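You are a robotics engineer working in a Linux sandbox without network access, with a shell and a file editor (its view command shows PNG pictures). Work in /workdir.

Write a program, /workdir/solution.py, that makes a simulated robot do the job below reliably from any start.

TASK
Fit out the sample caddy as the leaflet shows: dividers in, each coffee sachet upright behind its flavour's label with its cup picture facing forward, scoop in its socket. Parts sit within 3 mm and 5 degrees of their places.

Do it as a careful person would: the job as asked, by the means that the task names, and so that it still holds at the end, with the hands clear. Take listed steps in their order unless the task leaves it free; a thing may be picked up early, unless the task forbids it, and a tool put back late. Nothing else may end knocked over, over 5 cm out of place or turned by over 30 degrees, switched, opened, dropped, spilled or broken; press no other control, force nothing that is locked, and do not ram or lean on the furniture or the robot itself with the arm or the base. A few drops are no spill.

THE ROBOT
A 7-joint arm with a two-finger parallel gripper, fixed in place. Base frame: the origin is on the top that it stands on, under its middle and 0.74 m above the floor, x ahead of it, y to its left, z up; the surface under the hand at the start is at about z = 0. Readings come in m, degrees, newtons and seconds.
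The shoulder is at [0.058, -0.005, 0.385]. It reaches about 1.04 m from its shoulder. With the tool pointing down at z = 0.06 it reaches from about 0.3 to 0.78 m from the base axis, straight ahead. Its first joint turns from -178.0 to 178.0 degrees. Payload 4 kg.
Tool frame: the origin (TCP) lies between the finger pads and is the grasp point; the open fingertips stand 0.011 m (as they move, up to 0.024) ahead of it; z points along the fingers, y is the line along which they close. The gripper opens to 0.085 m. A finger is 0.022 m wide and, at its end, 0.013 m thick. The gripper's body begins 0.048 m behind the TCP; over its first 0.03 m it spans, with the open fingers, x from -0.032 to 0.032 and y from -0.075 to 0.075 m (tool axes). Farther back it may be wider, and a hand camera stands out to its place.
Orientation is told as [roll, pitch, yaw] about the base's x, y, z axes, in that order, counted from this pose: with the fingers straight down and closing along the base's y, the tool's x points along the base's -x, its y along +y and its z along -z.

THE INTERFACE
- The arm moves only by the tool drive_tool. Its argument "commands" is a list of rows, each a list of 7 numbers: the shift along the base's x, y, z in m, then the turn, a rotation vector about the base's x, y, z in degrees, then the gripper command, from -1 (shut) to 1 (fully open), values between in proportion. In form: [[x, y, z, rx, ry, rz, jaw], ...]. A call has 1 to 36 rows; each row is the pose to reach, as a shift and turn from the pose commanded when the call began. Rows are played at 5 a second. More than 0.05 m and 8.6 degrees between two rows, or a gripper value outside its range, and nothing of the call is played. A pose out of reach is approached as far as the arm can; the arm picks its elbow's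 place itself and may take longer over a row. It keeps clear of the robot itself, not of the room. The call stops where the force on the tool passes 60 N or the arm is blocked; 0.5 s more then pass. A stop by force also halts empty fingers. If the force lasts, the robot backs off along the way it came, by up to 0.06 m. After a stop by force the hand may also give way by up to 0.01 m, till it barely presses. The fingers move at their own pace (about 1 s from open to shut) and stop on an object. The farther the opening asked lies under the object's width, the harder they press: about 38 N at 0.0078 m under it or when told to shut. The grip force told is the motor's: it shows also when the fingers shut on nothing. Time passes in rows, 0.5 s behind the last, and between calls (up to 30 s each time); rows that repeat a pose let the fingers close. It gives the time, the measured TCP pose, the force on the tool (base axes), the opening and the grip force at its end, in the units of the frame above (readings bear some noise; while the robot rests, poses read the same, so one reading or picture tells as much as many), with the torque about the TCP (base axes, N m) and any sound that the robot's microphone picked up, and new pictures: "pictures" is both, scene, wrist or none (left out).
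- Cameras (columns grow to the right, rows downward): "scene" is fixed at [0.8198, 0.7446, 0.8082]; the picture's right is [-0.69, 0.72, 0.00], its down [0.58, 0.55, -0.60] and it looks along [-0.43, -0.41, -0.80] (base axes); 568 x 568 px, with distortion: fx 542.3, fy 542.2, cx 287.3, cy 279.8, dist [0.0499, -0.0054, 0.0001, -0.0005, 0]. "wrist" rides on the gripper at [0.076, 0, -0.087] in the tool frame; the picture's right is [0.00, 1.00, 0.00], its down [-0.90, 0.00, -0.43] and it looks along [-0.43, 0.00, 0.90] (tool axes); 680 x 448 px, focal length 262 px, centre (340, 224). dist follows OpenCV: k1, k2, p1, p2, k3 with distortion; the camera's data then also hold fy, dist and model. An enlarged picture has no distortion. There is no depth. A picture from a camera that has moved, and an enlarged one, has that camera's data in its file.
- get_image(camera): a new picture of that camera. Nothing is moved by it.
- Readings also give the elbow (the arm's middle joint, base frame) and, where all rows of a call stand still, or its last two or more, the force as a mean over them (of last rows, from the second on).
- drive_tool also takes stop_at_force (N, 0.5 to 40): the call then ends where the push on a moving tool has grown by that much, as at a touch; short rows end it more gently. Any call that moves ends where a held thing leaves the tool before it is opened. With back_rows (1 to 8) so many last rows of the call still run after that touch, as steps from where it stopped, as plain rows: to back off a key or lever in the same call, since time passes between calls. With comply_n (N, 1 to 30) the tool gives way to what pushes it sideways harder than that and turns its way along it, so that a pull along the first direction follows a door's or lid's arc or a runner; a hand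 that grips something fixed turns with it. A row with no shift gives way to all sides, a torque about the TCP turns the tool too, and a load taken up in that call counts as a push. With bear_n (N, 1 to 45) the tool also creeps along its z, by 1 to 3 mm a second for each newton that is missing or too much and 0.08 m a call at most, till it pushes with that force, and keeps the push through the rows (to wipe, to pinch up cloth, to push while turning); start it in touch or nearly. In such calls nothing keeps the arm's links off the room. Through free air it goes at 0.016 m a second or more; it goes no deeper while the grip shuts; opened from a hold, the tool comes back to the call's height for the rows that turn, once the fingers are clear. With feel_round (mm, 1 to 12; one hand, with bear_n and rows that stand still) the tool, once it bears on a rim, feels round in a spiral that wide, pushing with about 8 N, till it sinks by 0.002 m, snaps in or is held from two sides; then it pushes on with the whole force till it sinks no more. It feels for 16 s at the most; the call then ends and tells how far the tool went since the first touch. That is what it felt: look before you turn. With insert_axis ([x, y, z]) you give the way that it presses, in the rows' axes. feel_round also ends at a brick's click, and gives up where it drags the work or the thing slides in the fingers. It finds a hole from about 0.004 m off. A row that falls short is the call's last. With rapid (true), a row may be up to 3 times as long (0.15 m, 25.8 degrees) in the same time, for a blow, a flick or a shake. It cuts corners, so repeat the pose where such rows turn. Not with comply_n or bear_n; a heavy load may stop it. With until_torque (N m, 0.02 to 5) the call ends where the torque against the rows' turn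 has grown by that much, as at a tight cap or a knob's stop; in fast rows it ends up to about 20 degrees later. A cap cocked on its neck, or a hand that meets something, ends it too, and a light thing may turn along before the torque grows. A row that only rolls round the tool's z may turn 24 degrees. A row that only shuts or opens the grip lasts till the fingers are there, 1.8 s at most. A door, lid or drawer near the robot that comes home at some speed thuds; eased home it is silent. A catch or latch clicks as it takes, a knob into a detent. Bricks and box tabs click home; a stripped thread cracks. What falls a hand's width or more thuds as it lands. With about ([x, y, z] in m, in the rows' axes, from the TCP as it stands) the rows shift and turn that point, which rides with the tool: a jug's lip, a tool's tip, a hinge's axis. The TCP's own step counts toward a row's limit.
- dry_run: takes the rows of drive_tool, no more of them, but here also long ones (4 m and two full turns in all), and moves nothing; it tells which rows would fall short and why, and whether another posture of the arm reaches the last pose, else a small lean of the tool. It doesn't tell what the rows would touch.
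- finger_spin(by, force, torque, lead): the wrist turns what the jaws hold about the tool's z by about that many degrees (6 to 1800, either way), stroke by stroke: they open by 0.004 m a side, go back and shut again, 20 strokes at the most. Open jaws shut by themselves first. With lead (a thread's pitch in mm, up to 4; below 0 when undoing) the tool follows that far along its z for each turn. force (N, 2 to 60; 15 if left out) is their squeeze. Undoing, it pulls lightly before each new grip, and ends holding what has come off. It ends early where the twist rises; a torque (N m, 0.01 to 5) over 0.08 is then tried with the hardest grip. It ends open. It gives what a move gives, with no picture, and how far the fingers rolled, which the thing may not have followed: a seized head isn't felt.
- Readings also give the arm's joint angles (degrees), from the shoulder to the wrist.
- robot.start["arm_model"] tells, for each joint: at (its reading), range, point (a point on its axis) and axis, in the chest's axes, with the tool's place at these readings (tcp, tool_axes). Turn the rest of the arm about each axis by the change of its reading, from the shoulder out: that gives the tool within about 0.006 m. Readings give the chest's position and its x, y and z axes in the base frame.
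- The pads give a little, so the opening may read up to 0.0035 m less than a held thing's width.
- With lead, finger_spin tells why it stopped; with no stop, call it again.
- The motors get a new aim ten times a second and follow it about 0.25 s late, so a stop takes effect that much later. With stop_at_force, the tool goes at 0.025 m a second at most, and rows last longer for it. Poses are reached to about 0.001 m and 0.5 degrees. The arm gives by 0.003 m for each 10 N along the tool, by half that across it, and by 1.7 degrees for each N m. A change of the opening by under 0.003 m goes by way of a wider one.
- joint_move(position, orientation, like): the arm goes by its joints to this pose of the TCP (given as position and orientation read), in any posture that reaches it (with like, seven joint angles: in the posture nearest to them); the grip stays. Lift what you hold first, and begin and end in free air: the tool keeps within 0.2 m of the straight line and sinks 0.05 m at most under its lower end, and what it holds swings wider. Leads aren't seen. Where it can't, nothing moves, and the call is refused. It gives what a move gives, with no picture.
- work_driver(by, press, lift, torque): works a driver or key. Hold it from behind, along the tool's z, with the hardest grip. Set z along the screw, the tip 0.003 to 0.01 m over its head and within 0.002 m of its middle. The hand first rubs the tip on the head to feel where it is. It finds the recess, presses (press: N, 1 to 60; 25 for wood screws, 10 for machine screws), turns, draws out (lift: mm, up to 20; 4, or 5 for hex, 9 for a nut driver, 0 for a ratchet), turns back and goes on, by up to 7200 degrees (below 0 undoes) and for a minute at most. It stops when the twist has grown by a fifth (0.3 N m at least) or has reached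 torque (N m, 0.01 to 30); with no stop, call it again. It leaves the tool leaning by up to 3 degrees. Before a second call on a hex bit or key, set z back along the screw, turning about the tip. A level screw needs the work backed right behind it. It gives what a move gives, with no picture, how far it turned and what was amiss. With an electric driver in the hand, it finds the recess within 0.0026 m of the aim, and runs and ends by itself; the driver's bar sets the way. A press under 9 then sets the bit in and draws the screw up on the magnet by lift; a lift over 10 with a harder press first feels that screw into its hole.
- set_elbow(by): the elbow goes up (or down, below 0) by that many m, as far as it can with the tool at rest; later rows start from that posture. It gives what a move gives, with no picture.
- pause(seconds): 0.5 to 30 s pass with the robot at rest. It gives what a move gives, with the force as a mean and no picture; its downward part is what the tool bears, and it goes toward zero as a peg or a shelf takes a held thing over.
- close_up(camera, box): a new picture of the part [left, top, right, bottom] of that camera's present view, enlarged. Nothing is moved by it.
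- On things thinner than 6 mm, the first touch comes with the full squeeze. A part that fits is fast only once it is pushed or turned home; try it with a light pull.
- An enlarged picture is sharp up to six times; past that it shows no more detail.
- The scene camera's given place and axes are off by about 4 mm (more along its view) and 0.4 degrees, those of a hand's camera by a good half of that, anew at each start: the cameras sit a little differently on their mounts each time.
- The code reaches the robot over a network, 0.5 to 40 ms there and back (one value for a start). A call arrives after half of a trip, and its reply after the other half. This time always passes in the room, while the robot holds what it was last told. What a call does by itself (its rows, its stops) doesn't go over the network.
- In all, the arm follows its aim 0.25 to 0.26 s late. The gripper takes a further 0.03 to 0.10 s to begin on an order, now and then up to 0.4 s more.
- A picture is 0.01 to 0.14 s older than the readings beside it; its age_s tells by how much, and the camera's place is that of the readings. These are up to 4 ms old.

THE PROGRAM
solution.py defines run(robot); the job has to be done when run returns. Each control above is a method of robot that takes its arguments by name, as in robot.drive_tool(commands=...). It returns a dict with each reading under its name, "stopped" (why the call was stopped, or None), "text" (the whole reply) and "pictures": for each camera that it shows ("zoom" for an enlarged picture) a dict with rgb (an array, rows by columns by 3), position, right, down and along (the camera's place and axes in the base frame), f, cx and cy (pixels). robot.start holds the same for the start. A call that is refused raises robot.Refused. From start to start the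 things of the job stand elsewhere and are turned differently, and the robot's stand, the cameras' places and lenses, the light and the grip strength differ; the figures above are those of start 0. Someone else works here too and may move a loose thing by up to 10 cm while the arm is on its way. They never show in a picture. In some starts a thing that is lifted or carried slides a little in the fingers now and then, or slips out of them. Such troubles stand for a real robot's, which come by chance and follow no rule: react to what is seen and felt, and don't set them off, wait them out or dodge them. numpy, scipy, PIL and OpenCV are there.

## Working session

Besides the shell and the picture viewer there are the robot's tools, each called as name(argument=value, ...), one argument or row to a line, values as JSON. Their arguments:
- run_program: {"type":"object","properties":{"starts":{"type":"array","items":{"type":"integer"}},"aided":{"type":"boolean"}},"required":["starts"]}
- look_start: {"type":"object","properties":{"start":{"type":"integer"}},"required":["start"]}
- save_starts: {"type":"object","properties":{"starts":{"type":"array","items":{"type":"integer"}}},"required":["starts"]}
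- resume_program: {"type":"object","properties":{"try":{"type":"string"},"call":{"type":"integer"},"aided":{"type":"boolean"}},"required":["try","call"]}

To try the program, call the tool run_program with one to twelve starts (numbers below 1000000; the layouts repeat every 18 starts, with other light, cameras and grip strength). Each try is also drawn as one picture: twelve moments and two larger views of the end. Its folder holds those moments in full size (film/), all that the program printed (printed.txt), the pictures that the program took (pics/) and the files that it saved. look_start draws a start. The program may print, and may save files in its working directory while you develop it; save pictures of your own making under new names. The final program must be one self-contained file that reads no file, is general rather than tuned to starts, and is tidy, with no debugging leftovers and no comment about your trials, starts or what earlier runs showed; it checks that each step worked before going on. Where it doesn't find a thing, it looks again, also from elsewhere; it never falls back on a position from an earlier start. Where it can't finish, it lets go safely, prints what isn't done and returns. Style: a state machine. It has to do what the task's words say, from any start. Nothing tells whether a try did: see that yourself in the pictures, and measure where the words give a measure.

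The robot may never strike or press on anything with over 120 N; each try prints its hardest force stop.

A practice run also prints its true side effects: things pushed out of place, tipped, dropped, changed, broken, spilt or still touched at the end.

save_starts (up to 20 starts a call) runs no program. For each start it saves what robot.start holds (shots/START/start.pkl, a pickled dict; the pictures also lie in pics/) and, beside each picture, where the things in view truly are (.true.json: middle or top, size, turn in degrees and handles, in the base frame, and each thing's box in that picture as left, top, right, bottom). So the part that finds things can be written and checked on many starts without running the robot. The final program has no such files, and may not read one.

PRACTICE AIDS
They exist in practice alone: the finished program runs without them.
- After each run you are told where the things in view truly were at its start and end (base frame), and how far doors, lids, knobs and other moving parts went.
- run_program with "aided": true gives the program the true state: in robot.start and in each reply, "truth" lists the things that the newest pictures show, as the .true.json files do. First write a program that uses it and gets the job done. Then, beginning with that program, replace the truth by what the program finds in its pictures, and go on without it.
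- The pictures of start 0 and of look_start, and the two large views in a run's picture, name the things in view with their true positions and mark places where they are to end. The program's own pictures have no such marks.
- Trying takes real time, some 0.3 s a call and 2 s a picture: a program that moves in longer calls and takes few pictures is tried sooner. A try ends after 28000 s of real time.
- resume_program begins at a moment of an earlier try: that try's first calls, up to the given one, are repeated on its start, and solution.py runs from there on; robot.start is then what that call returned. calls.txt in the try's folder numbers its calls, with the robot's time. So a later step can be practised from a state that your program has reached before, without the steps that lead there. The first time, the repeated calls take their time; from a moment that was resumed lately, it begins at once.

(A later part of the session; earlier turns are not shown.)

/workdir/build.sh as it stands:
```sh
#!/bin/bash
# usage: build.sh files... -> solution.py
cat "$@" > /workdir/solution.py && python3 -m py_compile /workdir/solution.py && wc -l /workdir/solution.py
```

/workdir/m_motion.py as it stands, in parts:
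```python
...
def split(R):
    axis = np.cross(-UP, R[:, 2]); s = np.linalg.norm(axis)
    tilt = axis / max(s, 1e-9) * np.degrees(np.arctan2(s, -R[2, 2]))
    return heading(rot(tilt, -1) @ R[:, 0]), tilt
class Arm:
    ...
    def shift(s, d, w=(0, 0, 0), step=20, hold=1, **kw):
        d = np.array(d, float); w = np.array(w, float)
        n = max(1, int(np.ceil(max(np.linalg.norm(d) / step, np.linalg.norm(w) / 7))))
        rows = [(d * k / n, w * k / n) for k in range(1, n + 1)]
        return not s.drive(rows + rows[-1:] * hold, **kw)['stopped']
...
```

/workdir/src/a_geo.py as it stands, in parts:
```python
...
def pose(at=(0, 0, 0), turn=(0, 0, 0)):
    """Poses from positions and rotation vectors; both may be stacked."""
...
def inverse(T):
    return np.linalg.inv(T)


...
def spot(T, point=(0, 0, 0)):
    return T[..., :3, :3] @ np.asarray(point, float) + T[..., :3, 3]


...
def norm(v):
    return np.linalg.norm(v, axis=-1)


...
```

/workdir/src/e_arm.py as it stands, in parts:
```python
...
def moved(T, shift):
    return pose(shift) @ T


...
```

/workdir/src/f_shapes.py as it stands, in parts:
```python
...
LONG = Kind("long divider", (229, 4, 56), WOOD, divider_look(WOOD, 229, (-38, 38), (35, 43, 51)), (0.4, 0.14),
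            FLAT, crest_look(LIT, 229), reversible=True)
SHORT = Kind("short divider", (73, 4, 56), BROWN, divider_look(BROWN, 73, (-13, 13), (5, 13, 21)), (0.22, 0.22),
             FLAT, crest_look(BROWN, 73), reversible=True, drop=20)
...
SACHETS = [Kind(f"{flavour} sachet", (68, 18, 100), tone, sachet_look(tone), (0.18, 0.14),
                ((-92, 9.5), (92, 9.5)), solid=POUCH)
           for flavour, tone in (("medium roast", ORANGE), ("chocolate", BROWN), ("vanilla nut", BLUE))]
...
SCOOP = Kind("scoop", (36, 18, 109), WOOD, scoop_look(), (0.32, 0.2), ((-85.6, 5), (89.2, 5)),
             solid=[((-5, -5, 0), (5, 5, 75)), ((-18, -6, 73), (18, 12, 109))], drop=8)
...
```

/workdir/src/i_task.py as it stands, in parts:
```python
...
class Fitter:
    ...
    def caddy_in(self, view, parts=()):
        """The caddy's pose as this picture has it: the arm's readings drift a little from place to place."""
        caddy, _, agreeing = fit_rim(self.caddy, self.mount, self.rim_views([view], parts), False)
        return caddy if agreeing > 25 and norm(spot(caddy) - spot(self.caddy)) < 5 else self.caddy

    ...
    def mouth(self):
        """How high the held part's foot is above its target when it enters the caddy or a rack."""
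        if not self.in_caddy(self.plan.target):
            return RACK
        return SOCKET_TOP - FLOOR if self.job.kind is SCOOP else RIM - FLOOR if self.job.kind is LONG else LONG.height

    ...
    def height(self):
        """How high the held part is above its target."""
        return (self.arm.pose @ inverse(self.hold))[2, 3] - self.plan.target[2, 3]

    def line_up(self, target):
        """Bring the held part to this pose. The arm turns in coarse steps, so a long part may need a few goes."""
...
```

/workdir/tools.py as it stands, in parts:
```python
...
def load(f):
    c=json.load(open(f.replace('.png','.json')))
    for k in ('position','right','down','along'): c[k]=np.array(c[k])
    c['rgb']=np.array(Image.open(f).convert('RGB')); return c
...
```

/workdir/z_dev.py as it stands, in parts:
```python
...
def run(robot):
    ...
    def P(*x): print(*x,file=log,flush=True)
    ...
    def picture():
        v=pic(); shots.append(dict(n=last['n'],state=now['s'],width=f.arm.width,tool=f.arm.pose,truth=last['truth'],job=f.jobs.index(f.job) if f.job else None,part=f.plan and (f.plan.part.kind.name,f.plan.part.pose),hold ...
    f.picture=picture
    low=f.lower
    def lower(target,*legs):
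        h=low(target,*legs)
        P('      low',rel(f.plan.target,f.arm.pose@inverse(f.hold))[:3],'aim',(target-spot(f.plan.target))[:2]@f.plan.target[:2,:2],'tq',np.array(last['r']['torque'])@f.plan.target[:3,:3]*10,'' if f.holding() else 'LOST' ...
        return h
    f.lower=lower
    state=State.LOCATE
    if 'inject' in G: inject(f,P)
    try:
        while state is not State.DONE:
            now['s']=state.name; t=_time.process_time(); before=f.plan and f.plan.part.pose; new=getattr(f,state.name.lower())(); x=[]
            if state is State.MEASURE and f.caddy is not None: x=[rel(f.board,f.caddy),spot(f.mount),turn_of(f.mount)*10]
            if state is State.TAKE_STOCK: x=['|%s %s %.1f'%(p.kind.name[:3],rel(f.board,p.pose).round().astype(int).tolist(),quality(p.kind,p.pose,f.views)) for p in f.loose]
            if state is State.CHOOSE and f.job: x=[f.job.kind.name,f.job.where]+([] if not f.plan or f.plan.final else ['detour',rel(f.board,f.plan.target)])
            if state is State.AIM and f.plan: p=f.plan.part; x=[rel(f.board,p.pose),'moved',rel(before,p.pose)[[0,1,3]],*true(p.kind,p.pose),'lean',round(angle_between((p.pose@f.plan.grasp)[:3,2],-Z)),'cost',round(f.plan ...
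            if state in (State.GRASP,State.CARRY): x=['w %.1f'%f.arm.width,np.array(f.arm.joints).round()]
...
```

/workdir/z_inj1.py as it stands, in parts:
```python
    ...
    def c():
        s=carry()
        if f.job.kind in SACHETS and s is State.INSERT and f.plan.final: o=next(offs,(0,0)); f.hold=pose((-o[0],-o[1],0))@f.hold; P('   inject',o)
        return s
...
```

View /workdir/runs/023_start54/film.png

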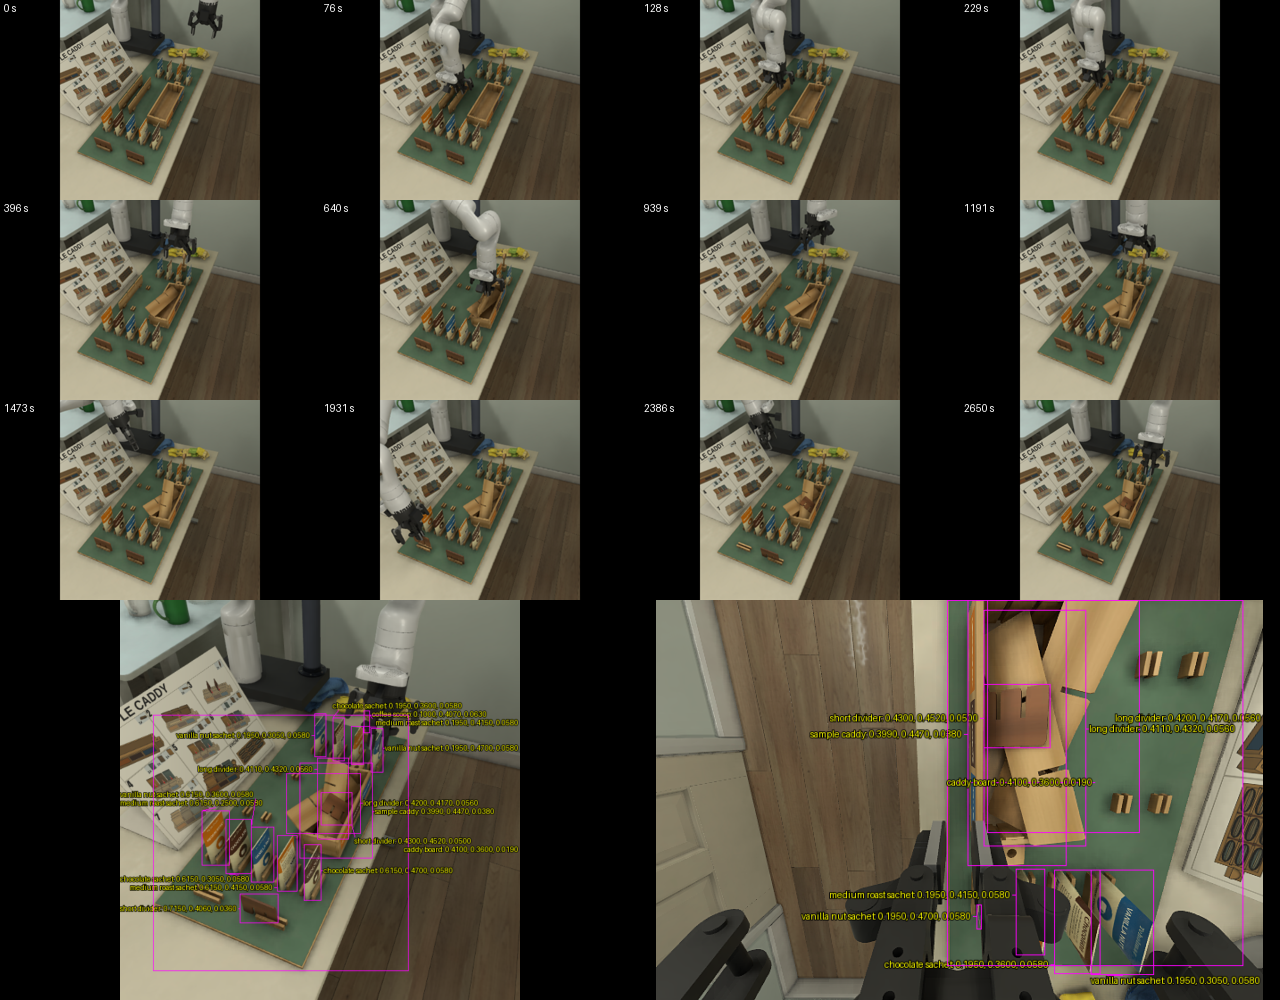

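```bash
cd /workdir && grep -v "^GRASP>CARRY\|^CARRY>INSERT\|^RELEASE>\|^INSERT>RELEASE\|^SURVEY>" runs/023_start61/log.txt | cut -c1-150 | tail -n +5 | head -150
```

```text
AIM>GRASP #27 t77 cpu1 [  -3.3   62.5    0.  -180.     0. ] moved [0.4 0.4 0.1] true-est [ 0.7 -0.1  0. ] 0.0 0 lean 33 cost 44
      low [ 1.3 -0.2  0.1] aim [ 0.3 -0.3] tq [ 0.1 -0.1  0.2] 
CHECK>CHOOSE #44 t105 cpu0 true-est [-1.9  0.   0. ] 0.0 0
CHOOSE>AIM #44 t105 cpu0 long divider front grooves
AIM>GRASP #46 t108 cpu0 [  -3.1  112.7    0.  -180.     0. ] moved [ 0.2 -0.   0.1] true-est [0.8 0.2 0. ] -0.0 0 lean 21 cost 87
      low [-0.2  0.1 -0.2] aim [-0.1 -0.3] tq [-0.3  0.2  0.1] 
CHECK>CHOOSE #63 t136 cpu0 true-est [-0.9  0.   0. ] 0.0 0
CHOOSE>AIM #63 t136 cpu0 short divider left slots
AIM>GRASP #65 t140 cpu0 [-308.5  -72.2    0.   -90.     0. ] moved [-0.2 -0.  -0. ] true-est [ 0.4 -0.4  0. ] 0.0 0 lean 0 cost 100
      low [ 0.3 -0.6 18.3] aim [ 0.  -0.6] tq [0.1 0.2 0.2] 
PRESS>CHECK #82 t167 cpu0
CHECK>CHOOSE #84 t170 cpu0 true-est [0.  0.9 0. ] -2.0 0
CHOOSE>AIM #84 t170 cpu0 short divider right slots
AIM>GRASP #86 t173 cpu0 [-308.8   67.5    0.   -90.1    0. ] moved [ 0.2 -0.8  0.1] true-est [ 0.2 -0.2 -0. ] 0.2 0 lean 3 cost 109
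      low [-0.2 -0.5  1.2] aim [ 0.1 -0.1] tq [0.2 0.6 0.3] 
CHECK>CHOOSE #103 t202 cpu0 true-est [0.  0.9 0. ] 0.0 0
CHOOSE>AIM #103 t202 cpu0 medium roast sachet back row
AIM>GRASP #105 t204 cpu0 [209.8 -56.7  -0.   -0.9   0. ] moved [-2.6  0.6 -1.1] true-est [ 1.4 -0.6  0. ] 1.0 0 lean 15 cost 68
   inject (3, 0)
      low [-1.   0.2  0.2] aim [-0.4 -0. ] tq [ 0.2 -0.5 -0.2] 
CHECK>CHOOSE #122 t230 cpu0 true-est [-3. -0.  0.] 0.0 0
CHOOSE>AIM #122 t230 cpu0 chocolate sachet back row
AIM>GRASP #124 t233 cpu0 [-208.2 -112.5    0.     0.2    0. ] moved [-0.6  0.1  0.5] true-est [-0.6 -0.1 -0. ] -0.1 0 lean 12 cost 60
   inject (-3, 0)
      low [ 1.5 -0.9 55.8] aim [-0.3  0.2] tq [ 0.2 -0.6  0.1] 
      low [-0.1  0.  55.9] aim [-0.3  0.2] tq [ 0.4 -0.3  0.1] 
      low [-0.5 -0.3 55.6] aim [1.3 0.2] tq [-0.3 -0.7 -0.3] 
      low [-1.3  0.7 55.6] aim [-1.9  0.2] tq [-0.4 -0.2  0. ] 
      low [ 0.   1.3 55.9] aim [-0.3  1.5] tq [ 0.2 -0.1 -0.1] 
      low [-0.3 -2.2 56.1] aim [-0.3 -1.1] tq [-0.2 -0.6 -0.2] 
      low [ 1.5  1.8 56.2] aim [1.2 1.7] tq [ 0.3 -0.3  0.1] 
      low [-1.7 -1.6 58.8] aim [-1.8 -1.3] tq [-0.3 -0.4  0.3] 
      low [-1.   1.9 58.9] aim [-1.8  1.7] tq [ 0.2 -0.5  0. ] 
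      low [ 0.9 -1.7 58.8] aim [ 1.2 -1.3] tq [-0.2 -0.5  0.3] 
      low [ 3.2 -0.3 59.3] aim [3.7 0.2] tq [-0.3  0.1 -0.3] 
      low [-4.  -0.3 58.7] aim [-4.3  0.2] tq [-0.3 -0.4  0.1] 
      low [ 0.7  3.6 58.9] aim [-0.3  3.2] tq [-0.2 -0.2  0.2] 
      low [-0.7 -3.3 58.9] aim [-0.3 -2.8] tq [ 0.  -0.3  0. ] 
INSERT>PUT_BACK #189 t322 cpu0
PUT_BACK>CARRY #189 t322 cpu0
      low [-0.9  0.2  7.1] aim [0. 0.] tq [ 0.3  0.5 -0.1] 
MEASURE>TAKE_STOCK #222 t375 cpu11 [ -6.6 -75.2   0.   -0.    0. ] [-1.7  0.3  0.7] [-1.7 -1.8  0.4]
TAKE_STOCK>CHOOSE #222 t375 cpu23 |van [-206, 0, 0, 0, 0] 2.2 |cho [214, 0, 0, -180, 0] 1.8 |van [214, 55, 0, 0, 0] 1.4 |med [-206, -55, 0, 180, 0] 1.
CHOOSE>AIM #222 t375 cpu0 chocolate sachet back row
AIM>GRASP #224 t401 cpu1 [-198.6 -109.8    0.     0.2    0. ] moved [-0.5  0.   0.7] true-est [-0.5 -0.5 -0. ] -0.2 0 lean 0 cost 2
   inject (0, 1.5)
      low [-0.4 -0.5  0. ] aim [-0.2  0.2] tq [ 0.3 -0.1 -0.2] 
CHECK>CHOOSE #241 t428 cpu0 true-est [-0.6 -1.9  0. ] 0.1 0
CHOOSE>AIM #241 t428 cpu0 vanilla nut sachet back row
AIM>GRASP #243 t431 cpu1 [-206.8   -0.7    0.     0.1    0. ] moved [-0.6 -0.4  0.1] true-est [-0.5  0.4 -0. ] -0.1 0 lean 6 cost 5
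   inject (2.6, 1)
      low [-0.3  0.  55.8] aim [-0.3  0.2] tq [0.3 0.4 0.3] 
      low [-0.   0.1 55.6] aim [-0.3  0.2] tq [-0.   0.6  0. ] 
      low [ 2.5 -0.2 -0.2] aim [1.3 0.2] tq [ 0.1  0.1 -0.2] 
CHECK>CHOOSE #268 t470 cpu0 true-est [-0.6 -0.8  0. ] 0.1 0
CHOOSE>AIM #268 t470 cpu0 medium roast sachet middle row
AIM>GRASP #270 t472 cpu1 [-206.6  109.6    0.     0.     0. ] moved [-0.1 -0.8 -1. ] true-est [-0.7  0.1  0. ] 0.0 0 lean 0 cost 7
   inject (-3.3, -1)
      low [ 0.1 -0.3 60.3] aim [0.  0.1] tq [ 0.6  0.  -0.1] 
      low [-1.2 -0.2 60.1] aim [0.  0.1] tq [ 0.3 -0.8 -0.1] 
      low [ 2.  -0.2 59.8] aim [1.6 0.1] tq [-0.1  0.2 -0.3] 
      low [-1.9 -0.9  4.2] aim [-1.6  0.1] tq [ 0.1  0.3 -0.4] 
CHECK>CHOOSE #299 t514 cpu0 true-est [1.4 0.  0. ] 0.1 0
CHOOSE>AIM #299 t514 cpu0 chocolate sachet middle row
AIM>GRASP #301 t517 cpu1 [-206.6   54.5    0.     0.     0. ] moved [-0.1 -0.4 -0.2] true-est [-0.7  0.2  0. ] 0.0 0 lean 3 cost 7
   inject (3.3, 0)
      low [ 0.   0.2 55.5] aim [-0.1  0.2] tq [-0.1  0.3 -0.3] 
      low [-0.9  0.1 55.5] aim [-0.1  0.2] tq [-0.   0.6  0. ] 
      low [ 1.1  0.1 55.6] aim [1.5 0.2] tq [-0.1  0.6  0.3] 
      low [-2.3  0.8 55.6] aim [-1.7  0.2] tq [ 0.5  0.8 -0.1] 
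      low [-0.7  0.5 55.6] aim [-0.1  1.5] tq [0.3 0.5 0.1] 
      low [ 0.3 -0.4 -0.2] aim [-0.1 -1.1] tq [ 0.4 -0.9  0.2] 
CHECK>GRASP #338 t572 cpu1 true-est [-3.6  0.1  0. ] 0.1 0 ADJ [-3.3 -0.3  0.  -0.1  0. ]
GRASP>ADJUST #342 t579 cpu0 w 2.3 [ 32.  51. -39. 102.  44.  44. -94.]
      low [ 0.3  0.5 -0.2] aim [0. 0.] tq [-0.2  0.3  0.4] 
ADJUST>RELEASE #345 t583 cpu0
CHECK>CHOOSE #349 t588 cpu0 true-est [-0.6  0.1  0. ] 0.1 0
CHOOSE>AIM #349 t588 cpu0 vanilla nut sachet middle row
AIM>GRASP #351 t591 cpu1 [ 213.4 -110.2    0.    -0.1    0. ] moved [-0.1 -0.5 -0.8] true-est [-0.5  0.4 -0. ] 0.2 0 lean 3 cost 8
   inject (-2.6, 1.5)
      low [-0.7  0.2 48.5] aim [-0.3 -0.3] tq [ 0.  -0.3 -0.4] 
      low [-0.3 -0.9 48.6] aim [-0.3 -0.3] tq [-0.1 -0.3 -0.1] 
      low [ 0.3 -1.1 48.4] aim [ 1.3 -0.3] tq [-0.3  0.2 -0.2] 
      low [-1.1 -0.2 48.6] aim [-1.9 -0.3] tq [ 0.4 -0.3 -0.1] 
      low [-0.4  0.7 48.6] aim [-0.3  1. ] tq [-0.3 -0.3  0.3] 
      low [-0.6 -1.4 48.6] aim [-0.3 -1.6] tq [0.2 0.1 0.2] 
      low [ 1.4  1.2 48.7] aim [1.2 1.2] tq [-0.1 -0.3  0.4] 
      low [-0.5 -1.9 60. ] aim [-1.8 -1.8] tq [-0.1  0.2  0.1] 
      low [-1.8  1.  48.6] aim [-1.8  1.2] tq [-0.1  0.2  0.2] 
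      low [ 0.8 -2.4 60. ] aim [ 1.2 -1.8] tq [-0.   0.7 -0.1] 
      low [ 4.4 -0.3 48.5] aim [ 3.7 -0.3] tq [ 0.  -0.4 -0.2] 
      low [-3.8 -0.8  4.3] aim [-4.3 -0.3] tq [-0.   0.1 -0.1] 
CHECK>CHOOSE #412 t686 cpu0 true-est [-0.6 -1.8  0. ] 0.1 0
CHOOSE>AIM #412 t686 cpu0 medium roast sachet front row
AIM>GRASP #414 t691 cpu1 [-206.4  -55.1    0.   180.     0. ] moved [ 0.4 -0.1  0.3] true-est [ 0.8  0.2 -0. ] 0.1 0 lean 0 cost 11
   inject (3.2, -1.5)
      low [ 0.  -0.3 -0. ] aim [ 0.2 -0.1] tq [ 0.2 -0.3  0.1] 
CHECK>GRASP #432 t721 cpu1 true-est [-2.5  1.   0. ] 0.1 0 ADJ [-1.7  1.7  0.  -0.2  0. ]
GRASP>ADJUST #436 t727 cpu0 w 2.5 [ 17.  73. -69.  80.  59.  73.  93.]
      low [0.6 0.3 0.4] aim [0. 0.] tq [ 0.  -0.2  0.1] 
ADJUST>RELEASE #439 t731 cpu0
CHECK>CHOOSE #443 t735 cpu0 true-est [0.5 1.  0. ] 0.1 0
CHOOSE>AIM #443 t735 cpu0 chocolate sachet front row
AIM>GRASP #445 t738 cpu1 [213.8   0.1  -0.  179.8   0. ] moved [ 0.4  0.2 -0.2] true-est [ 1. -0.  0.] 0.2 0 lean 15 cost 40
   inject (-3, 0)
      low [-0.5 -0.4 56.3] aim [-0.  -0.2] tq [ 0.1 -0.5  0.2] 
      low [-0.2 -1.  56. ] aim [-0.  -0.2] tq [ 0.2 -0.7 -0.2] 
      low [ 1.2  0.  56.2] aim [ 1.6 -0.2] tq [ 0.1 -0.3  0.2] 
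      low [-1.7 -0.  56.1] aim [-1.6 -0.2] tq [-0.1 -0.3  0. ] 
      low [ 0.6  0.7 56. ] aim [-0.   1.1] tq [-0.2 -0.3 -0.1] 
      low [ 0.5 -1.1 56.4] aim [-0.  -1.5] tq [ 0.1 -0.1  0.1] 
      low [ 1.4  1.  56.2] aim [1.5 1.3] tq [ 0.2 -0.5  0.1] 
      low [-1.3 -1.4 56. ] aim [-1.5 -1.7] tq [ 0.2  0.  -0.5] 
      low [-0.6  0.3 56. ] aim [-1.5  1.3] tq [-0.3 -0.7  0.1] 
      low [ 1.5 -1.6 56.6] aim [ 1.5 -1.7] tq [-0.2 -0.1 -0.2] 
      low [ 3.1 -0.2 56. ] aim [ 4.  -0.2] tq [ 0.2 -0.7  0. ] 
      low [-3.3 -0.3  0.2] aim [-4.  -0.2] tq [-0.   0.1  0. ] 
CHECK>CHOOSE #507 t831 cpu0 true-est [0.5 0.1 0. ] 0.1 0
CHOOSE>AIM #507 t831 cpu0 vanilla nut sachet front row
AIM>GRASP #509 t834 cpu1 [213.7  54.8   0.    0.1   0. ] moved [-0.2 -0.5  0.3] true-est [-1.   0.4 -0. ] -0.0 0 lean 33 cost 22
   inject (0, 0)
      low [ 1.2  1.  -0.2] aim [0. 0.] tq [-0.1 -0.4  0.2] 
CHECK>CHOOSE #526 t863 cpu0 true-est [0.5 1.2 0. ] 0.1 0
CHOOSE>AIM #526 t863 cpu0 scoop socket
AIM>GRASP #528 t866 cpu1 [308.5 -50.   -0.   -1.5   0. ] moved [ 0.  -0.7 -1.5] true-est [-0.7  0.2  0.5] 1.6 0 lean 15 cost 19
CARRY>SURVEY #536 t880 cpu0 w 10.0 [ 48.  39. -58. 113.  56.  62.  44.]
MEASURE>TAKE_STOCK #559 t916 cpu9 [ -7.2 -75.1   0.    0.1   0. ] [-1.7  0.3  0.7] [-1.7 -1.8  0.4]
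TAKE_STOCK>CHOOSE #559 t916 cpu11 |sco [181, -97, 5, 90, 89] 1.1
CHOOSE>AIM #559 t916 cpu10 scoop socket detour [  47.2   21.7    5.  -119.9   89.2]
AIM>GRASP #561 t939 cpu12 [180.2 -96.2   5.   89.6  89.2] moved [ 0.3 -0.   0. ] true-est [36.2 -0.2 31.4] -82.5 90 lean 14 cost 355
    ! drive_tool 568 stopped in row 7: the held thing left the tool; the commanded pose is now the measured one None  [ 67.9  39.  -39.3 124.1  67.3  
CARRY>SURVEY #570 t969 cpu0 w 10.0 [ 64.  34. -45. 123.  58.  40.  46.]
MEASURE>TAKE_STOCK #593 t1006 cpu8 [ -7.3 -74.9   0.    0.1   0. ] [-1.7  0.3  0.7] [-1.7 -1.8  0.4]
TAKE_STOCK>CHOOSE #593 t1006 cpu12 |sco [182, -96, 5, 90, 89] 1.0
CHOOSE>AIM #593 t1006 cpu27 scoop socket detour [  47.2   21.7    5.  -119.9   89.2]
AIM>GRASP #595 t1039 cpu20 [181.5 -96.1   5.   90.2  89.2] moved [ 0.  0. -0.] true-est [35.4 -0.3 42.4] -100.1 90 lean 14 cost 350
    ! drive_tool 601 stopped in row 3: the held thing left the tool; the commanded pose is now the measured one None  [ 84.   51.8 -29.4 117.5  75.2  
CARRY>SURVEY #603 t1073 cpu0 w 9.8 [ 83.  47. -34. 117.  68.  42.  33.]
MEASURE>TAKE_STOCK #626 t1110 cpu10 [ -7.1 -75.    0.    0.    0. ] [-1.7  0.3  0.7] [-1.7 -1.8  0.4]
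TAKE_STOCK>CHOOSE #626 t1110 cpu12 |sco [187, -97, 5, 91, 89] 1.0
CHOOSE>AIM #626 t1110 cpu25 scoop socket detour [  47.2   21.7    5.  -119.9   89.2]
AIM>GRASP #628 t1143 cpu17 [186.5 -97.5   5.   91.8  89.2] moved [-0.5  0.  -0. ] true-est [35.7 -0.3 41.8] -99.8 90 lean 29 cost 341
      low [0.5 0.8 0.2] aim [0. 0.] tq [ 0.1 -0.1 -0.1] 
CHOOSE>AIM #644 t1192 cpu5 scoop socket detour [ 129.9  -74.9    6.  -135.     0. ]
AIM>SURVEY #648 t1202 cpu1 [  47.2   21.7    5.  -119.9   89.2] moved [ 0.  0. -0.] true-est [36.4 -0.4 43.2] -100.0 90 lean 29 cost 178
MEASURE>TAKE_STOCK #671 t1240 cpu10 [ -7.3 -74.9  -0.   -0.    0. ] [-1.7  0.3  0.7] [-1.7 -1.8  0.4]
TAKE_STOCK>CHOOSE #671 t1240 cpu13 |sco [-90, -2, 5, 140, 89] 1.5
CHOOSE>AIM #671 t1240 cpu7 scoop socket detour [  27.3    1.7    5.  -150.    89.2]
AIM>GRASP #673 t1262 cpu7 [-90.5  -2.4   5.  139.8  89.2] moved [0.6 0.  0. ] true-est [ 0.3  0.3 -0.6] 0.2 90 lean 8 cost 389
      low [-0.9  1.5  0.3] aim [0. 0.] tq [ 0.4  0.1 -0. ] 
```

```bash
cd /workdir && grep -v "^GRASP>CARRY\|^CARRY>INSERT\|^RELEASE>\|^INSERT>RELEASE\|^SURVEY>" runs/023_start61/log.txt | cut -c1-170 | tail -n +155; cat runs/023_start61/printed.txt; sed -n 30,56p runs/023_start54/calls.txt | cut -c1-260
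```

```text
CHOOSE>AIM #687 t1292 cpu15 scoop socket detour [  47.2   21.6    5.  -120.    89.2]
AIM>GRASP #689 t1312 cpu2 [  28.8    2.6    5.  -149.4   89.2] moved [-1.8 -0.   0. ] true-est [ 0.2  0.2 -0.3] 0.4 90 lean 29 cost 227
      low [0.9 0.6 1.1] aim [0.2 0.1] tq [-0.1 -0.  -0.1] 
CHOOSE>AIM #704 t1340 cpu0 scoop socket
AIM>GRASP #706 t1344 cpu1 [ 130.7  -75.5    6.  -130.8    0. ] moved [-0.4  1.1  4.2] true-est [ 1.6 -1.2  0.5] -4.1 0 lean 21 cost 19
GRASP>ADJUST #710 t1353 cpu0 w 17.8 [ 50.  55. -30.  93.  19.  58. -37.]
      low [ 0.2 -0.3  0.1] aim [0. 0.] tq [0.1 0.1 0.2] 
ADJUST>RELEASE #713 t1357 cpu0
CHECK>SURVEY #721 t1367 cpu1 true-est [ 2.4 -5.9  0.5] -131.9 0
MEASURE>TAKE_STOCK #744 t1404 cpu10 [ -6.8 -75.1   0.    0.    0. ] [-1.7  0.3  0.7] [-1.7 -1.8  0.4]
TAKE_STOCK>CHOOSE #744 t1404 cpu13
CHOOSE>SURVEY #744 t1404 cpu0 scoop socket
MEASURE>TAKE_STOCK #768 t1458 cpu10 [ -6.4 -75.2   0.    0.    0. ] [-1.7  0.3  0.7] [-1.7 -1.8  0.4]
TAKE_STOCK>CHOOSE #768 t1458 cpu11
CHOOSE>LEAVE #768 t1458 cpu0
LEAVE>DONE #769 t1469 cpu0
FINAL 0.0/0 0.0/0 0.0/1 1.0/0 2.0/0 2.0/0 1.0/0 1.0/0 0.0/0 2.0/0 1.4/0 1.0/0 1.4/0 BAD-6.7/132 rss 286 caddy [ -6.9 -75.1   0.    0.1   0. ]
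30 78.5 s drive_tool
31 79.7 s drive_tool
32 81.4 s drive_tool
33 82.7 s drive_tool
34 83.8 s drive_tool
35 83.8 s get_image
36 85.0 s drive_tool
37 86.2 s drive_tool
38 87.3 s drive_tool
39 88.4 s drive_tool
40 91.1 s drive_tool
41 92.7 s drive_tool
42 93.6 s drive_tool
43 94.7 s drive_tool
44 95.9 s drive_tool
45 97.0 s drive_tool
46 99.7 s drive_tool
47 101.2 s drive_tool
48 102.2 s drive_tool
49 103.2 s drive_tool
50 106.5 s drive_tool
51 107.9 s drive_tool
52 109.0 s drive_tool
53 110.4 s drive_tool
54 111.7 s drive_tool
55 113.5 s drive_tool
56 114.6 s drive_tool
```

```bash
cd /workdir && cat > /tmp/tr.py <<'EOF'
import pickle,sys,numpy as np
d=pickle.load(open(f'/workdir/runs/{sys.argv[1]}/dev.pkl','rb')); keys=sys.argv[2].split(','); lo,hi=int(sys.argv[3]),int(sys.argv[4]); prev=None
for s in d['shots']:
    if lo<=s['n']<=hi:
        l=[(t['name'][:9],(1000*np.array(t['centre'])).round().astype(int).tolist(),t.get('yaw'),t.get('tilt')) for t in s['truth'] if any(k in t['name'] for k in keys)]
        if l!=prev: print(s['n'],s['state'],l)
        prev=l
EOF
python3 /tmp/tr.py 023_start54 "long div,sample caddy" 20 200 | cut -c1-200
```

```text
20 MEASURE [('long divi', [410, 295, 36], 180.0, 0), ('long divi', [410, 245, 36], 180.0, 0), ('sample ca', [399, 435, 34], 180.0, 0)]
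35 INSERT [('long divi', [416, 423, 114], 180.0, 0), ('long divi', [410, 245, 36], 180.0, 0), ('sample ca', [399, 435, 34], 180.0, 0)]
114 AIM [('long divi', [415, 294, 36], -180.0, 0), ('long divi', [410, 245, 36], 180.0, 0), ('sample ca', [399, 444, 38], 180.0, 6)]
122 INSERT [('long divi', [416, 423, 114], 180.0, 0), ('long divi', [410, 245, 36], 180.0, 0), ('sample ca', [399, 444, 38], 180.0, 6)]
143 SURVEY [('long divi', [416, 295, 36], -180.0, 0), ('long divi', [410, 245, 36], 180.0, 0)]
147 SURVEY [('long divi', [416, 295, 36], -180.0, 0), ('long divi', [410, 245, 36], 180.0, 0), ('sample ca', [399, 444, 38], 180.0, 6)]
153 SURVEY [('long divi', [416, 295, 36], -180.0, 0), ('long divi', [410, 245, 36], 180.0, 0)]
157 SURVEY [('long divi', [416, 295, 36], -180.0, 0), ('long divi', [410, 245, 36], 180.0, 0), ('sample ca', [399, 444, 38], 180.0, 6)]
179 INSERT [('long divi', [415, 430, 114], -180.0, 0), ('long divi', [410, 245, 36], 180.0, 0), ('sample ca', [399, 444, 38], 180.0, 6)]
194 CHECK [('long divi', [420, 420, 57], 170.0, 60), ('long divi', [410, 245, 36], 180.0, 0), ('sample ca', [399, 444, 38], 180.0, 6)]
```

```bash
cd /workdir && python3 /tmp/tr.py 023_start61 "scoop" 520 720 | grep -v "\[\]" | uniq -f2 | cut -c1-200; grep -n "tr\b" /dev/null; find runs -name "*.png" | grep -v film.png | head -30
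```

```text
526 CHECK [('coffee sc', [0, 357, 63], 180.0, 0)]
539 SURVEY [('coffee sc', [41, 371, 17], -173.0, 90)]
573 SURVEY [('coffee sc', [29, 371, 17], 170.0, 90)]
606 SURVEY [('coffee sc', [26, 369, 17], 172.0, 90)]
646 AIM [('coffee sc', [363, 271, 17], -40.0, 90)]
689 AIM [('coffee sc', [306, 261, 17], 31.0, 90)]
697 INSERT [('coffee sc', [175, 388, 131], 45.0, 0)]
706 AIM [('coffee sc', [176, 388, 69], 45.0, 0)]
717 CHECK [('coffee sc', [175, 388, 69], 48.0, 0)]
runs/002_start1/pics/000_scene.png
runs/016_start53/pics/000_scene.png
```

View /workdir/runs/023_start61/film.png

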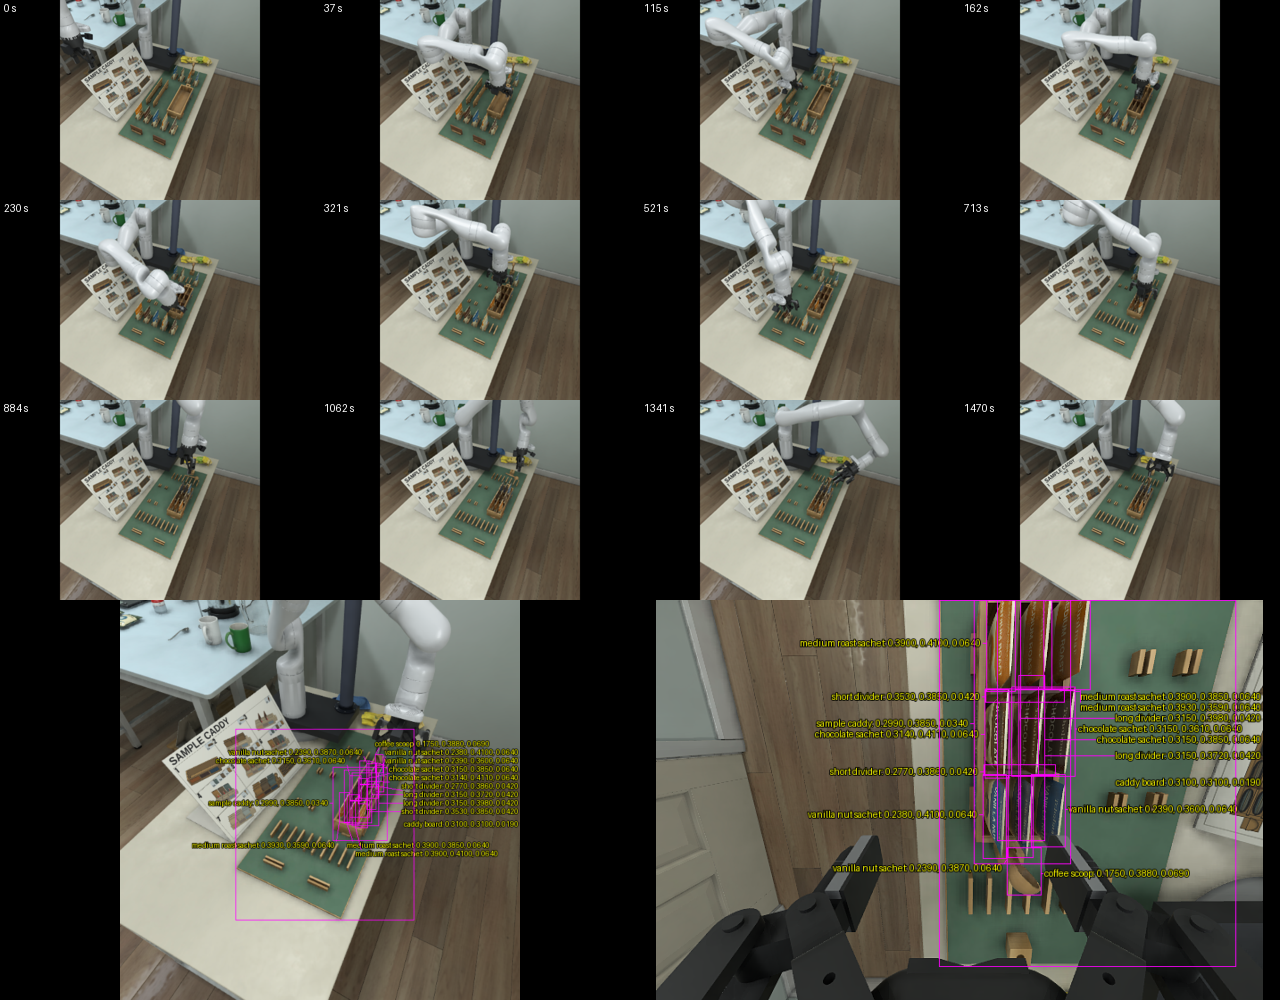

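```bash
cd /workdir && cat > z_exp1.py <<'EOF'

def inject(f,P):
    ins=f.insert; arm=f.arm; seen=set()
    def feel(t=1.0):
        r=f.robot.pause(seconds=t); R=f.plan.target[:3,:3]; return np.r_[np.array(r['force'])@R,100*np.array(r['torque'])@R]
    def probe(dx,dy,mouth,target):
        aim=target@pose((dx,dy,0)); f.line_up(moved(aim,(mouth+6)*Z)); b=feel()
        for h in (mouth+3,mouth-7):
            if not arm.shift(spot(aim)+h*Z-spot(arm.mean@inverse(f.hold)),1,stop_at_force=1.5): break
        at=spot(inverse(target)@arm.pose@inverse(f.hold)); x=[]
        if arm.stopped:
            a=feel()-b; arm.shift(-1.2*Z,1); c=feel()-b; x=[a,c,'r',np.array([-c[4],c[3]])*10/c[2]]
        P('  probe',dx,dy,at,*x); arm.shift(max(mouth+6-f.height(),2)*Z,4)
    def insert():
        k=f.job.kind; key=k.name[-6:]+str(k is LONG)
        if key not in seen:
            seen.add(key); target=f.plan.target; mouth=f.mouth(); f.line_up(moved(target,(mouth+27)*Z)); v=f.picture()
            P('caddy_in',spot(inverse(target)@f.caddy_in(v)@inverse(f.caddy)@target),'rest',*[feel() for _ in range(3)])
            xs={LONG:[0,.7,-.7,1.4,-1.4,2.1,-2.1,3,-3],SHORT:[0,1,-1,2,-2,3,-3],SCOOP:[0,1,-1,2,-2,3,-3,4.5,-4.5]}.get(k,[0,2,-2,3,-3,4,-4,6,-6])
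            ys={LONG:[.7,-.7,1.4,-1.4,2.1,-2.1],SHORT:[1,-1,2,-2,3,-3],SCOOP:[1,-1,2,-2,3,-3]}.get(k,[2,-2,3,-3,4,-4])
            for x in xs: probe(x,0,mouth,target)
            for y in ys: probe(0,y,mouth,target)
            f.picture(); t=min((t for t in LAST()['truth'] if k.name in t['name']),key=lambda t:norm(1000*np.array(t['centre'])-arm.at)); E=arm.pose@inverse(f.hold)
            P('inhand',(1000*np.array(t['centre'])-spot(E,(0,0,k.height/2)))@E[:3,:3],t['tilt'])
            if k in SACHETS:
                for j in f.jobs:
                    if j is not f.job and j.kind is not SCOOP and not j.done: j.tries=99
        return ins()
    f.insert=insert
EOF
sed -i "s/    if 'inject' in G: inject(f,P)/    G['LAST']=lambda:last\n    if 'inject' in G: inject(f,P)/" z_dev.py
./build.sh src/[a-i]_*.py z_exp1.py z_dev.py
```

```text
1476 /workdir/solution.py
```

run_program(
  starts=[56,57],
  aided=true,
)

```text
start 56: the program ran to its end; ended at 888 s after 560 calls; force stops 0; side effects: none; picture: runs/024_start56/film.png
truly, at the start (base frame, m): long divider middle [0.295, 0.44, 0.036], turned 90.0 degrees; long divider middle [0.245, 0.44, 0.036], turned 90.0 degrees; short divider middle [0.43, 0.135, 0.036], turned -180.0 degrees; short divider middle [0.29, 0.135, 0.036], turned -180.0 degrees; medium roast sachet middle [0.25, 0.235, 0.058], turned 90.0 degrees; medium roast sachet middle [0.415, 0.655, 0.058], turned 90.0 degrees; medium roast sachet middle [0.415, 0.235, 0.058], turned -90.0 degrees; chocolate sachet middle [0.47, 0.235, 0.058], turned 90.0 degrees; chocolate sachet middle [0.36, 0.655, 0.058], turned -90.0 degrees; chocolate sachet middle [0.305, 0.235, 0.058], turned 90.0 degrees; vanilla nut sachet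 middle [0.36, 0.235, 0.058], turned 90.0 degrees; vanilla nut sachet middle [0.305, 0.655, 0.058], turned 90.0 degrees; vanilla nut sachet middle [0.47, 0.655, 0.058], turned 90.0 degrees; coffee scoop middle [0.407, 0.75, 0.063], turned 90.0 degrees; sample caddy middle [0.435, 0.451, 0.034], turned 90.0 degrees; caddy board middle [0.36, 0.44, 0.019], turned 90.0 degrees
truly, at the end (base frame, m): long divider middle [0.422, 0.435, 0.042], turned 90.0 degrees; long divider middle [0.448, 0.435, 0.042], turned 90.0 degrees; short divider middle [0.435, 0.473, 0.042], turned 180.0 degrees; short divider middle [0.435, 0.397, 0.042], turned 180.0 degrees; medium roast sachet middle [0.25, 0.235, 0.058], turned 90.0 degrees; medium roast sachet middle [0.415, 0.655, 0.058], turned 90.0 degrees; medium roast sachet middle [0.409, 0.358, 0.064], turned 90.0 degrees; chocolate sachet middle [0.47, 0.235, 0.058], turned 90.0 degrees; chocolate sachet middle [0.36, 0.655, 0.058], turned -90.0 degrees; chocolate sachet middle [0.305, 0.235, 0.058], turned 90.0 degrees; vanilla nut sachet middle [0.36, 0.235, 0.058], turned 90.0 degrees; vanilla nut sachet middle [0.305, 0.655, 0.058], turned 90.0 degrees; vanilla nut sachet middle [0.47, 0.655, 0.058], turned 90.0 degrees; coffee scoop middle [0.431, 0.571, 0.069], turned 91.0 degrees; sample caddy middle [0.435, 0.451, 0.034], turned 90.0 degrees; caddy board middle [0.36, 0.44, 0.019], turned 90.0 degrees

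start 57: the program ran to its end; ended at 988 s after 615 calls; force stops 0; side effects: none; picture: runs/024_start57/film.png
truly, at the start (base frame, m): long divider middle [0.41, 0.295, 0.036], turned 180.0 degrees; long divider middle [0.41, 0.245, 0.036], turned 180.0 degrees; short divider middle [0.715, 0.43, 0.036], turned -90.0 degrees; short divider middle [0.715, 0.29, 0.036], turned -90.0 degrees; medium roast sachet middle [0.615, 0.25, 0.058], turned 180.0 degrees; medium roast sachet middle [0.195, 0.415, 0.058], turned 180.0 degrees; medium roast sachet middle [0.615, 0.415, 0.058], turned 0.0 degrees; chocolate sachet middle [0.615, 0.47, 0.058], turned 180.0 degrees; chocolate sachet middle [0.195, 0.36, 0.058], turned 0.0 degrees; chocolate sachet middle [0.615, 0.305, 0.058], turned 180.0 degrees; vanilla nut sachet middle [0.615, 0.36, 0.058], turned 180.0 degrees; vanilla nut sachet middle [0.195, 0.305, 0.058], turned 180.0 degrees; vanilla nut sachet middle [0.195, 0.47, 0.058], turned 180.0 degrees; coffee scoop middle [0.1, 0.407, 0.063], turned 180.0 degrees; caddy leaflet middle [0.473, 0.03, 0.133], turned 171.0 degrees
truly, at the end (base frame, m): long divider middle [0.414, 0.423, 0.042], turned -180.0 degrees; long divider middle [0.414, 0.449, 0.042], turned -180.0 degrees; short divider middle [0.377, 0.436, 0.042], turned 90.0 degrees; short divider middle [0.452, 0.436, 0.042], turned -90.0 degrees; medium roast sachet middle [0.615, 0.25, 0.058], turned 180.0 degrees; medium roast sachet middle [0.491, 0.41, 0.064], turned -180.0 degrees; medium roast sachet middle [0.615, 0.415, 0.058], turned 0.0 degrees; chocolate sachet middle [0.615, 0.47, 0.058], turned 180.0 degrees; chocolate sachet middle [0.195, 0.36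, 0.058], turned 0.0 degrees; chocolate sachet middle [0.615, 0.305, 0.058], turned 180.0 degrees; vanilla nut sachet middle [0.615, 0.36, 0.058], turned 180.0 degrees; vanilla nut sachet middle [0.195, 0.305, 0.058], turned 180.0 degrees; vanilla nut sachet middle [0.195, 0.47, 0.058], turned 180.0 degrees; coffee scoop middle [0.277, 0.432, 0.069], turned -180.0 degrees; sample caddy middle [0.399, 0.435, 0.034], turned -180.0 degrees; caddy board middle [0.41, 0.36, 0.019], turned 180.0 degrees
```

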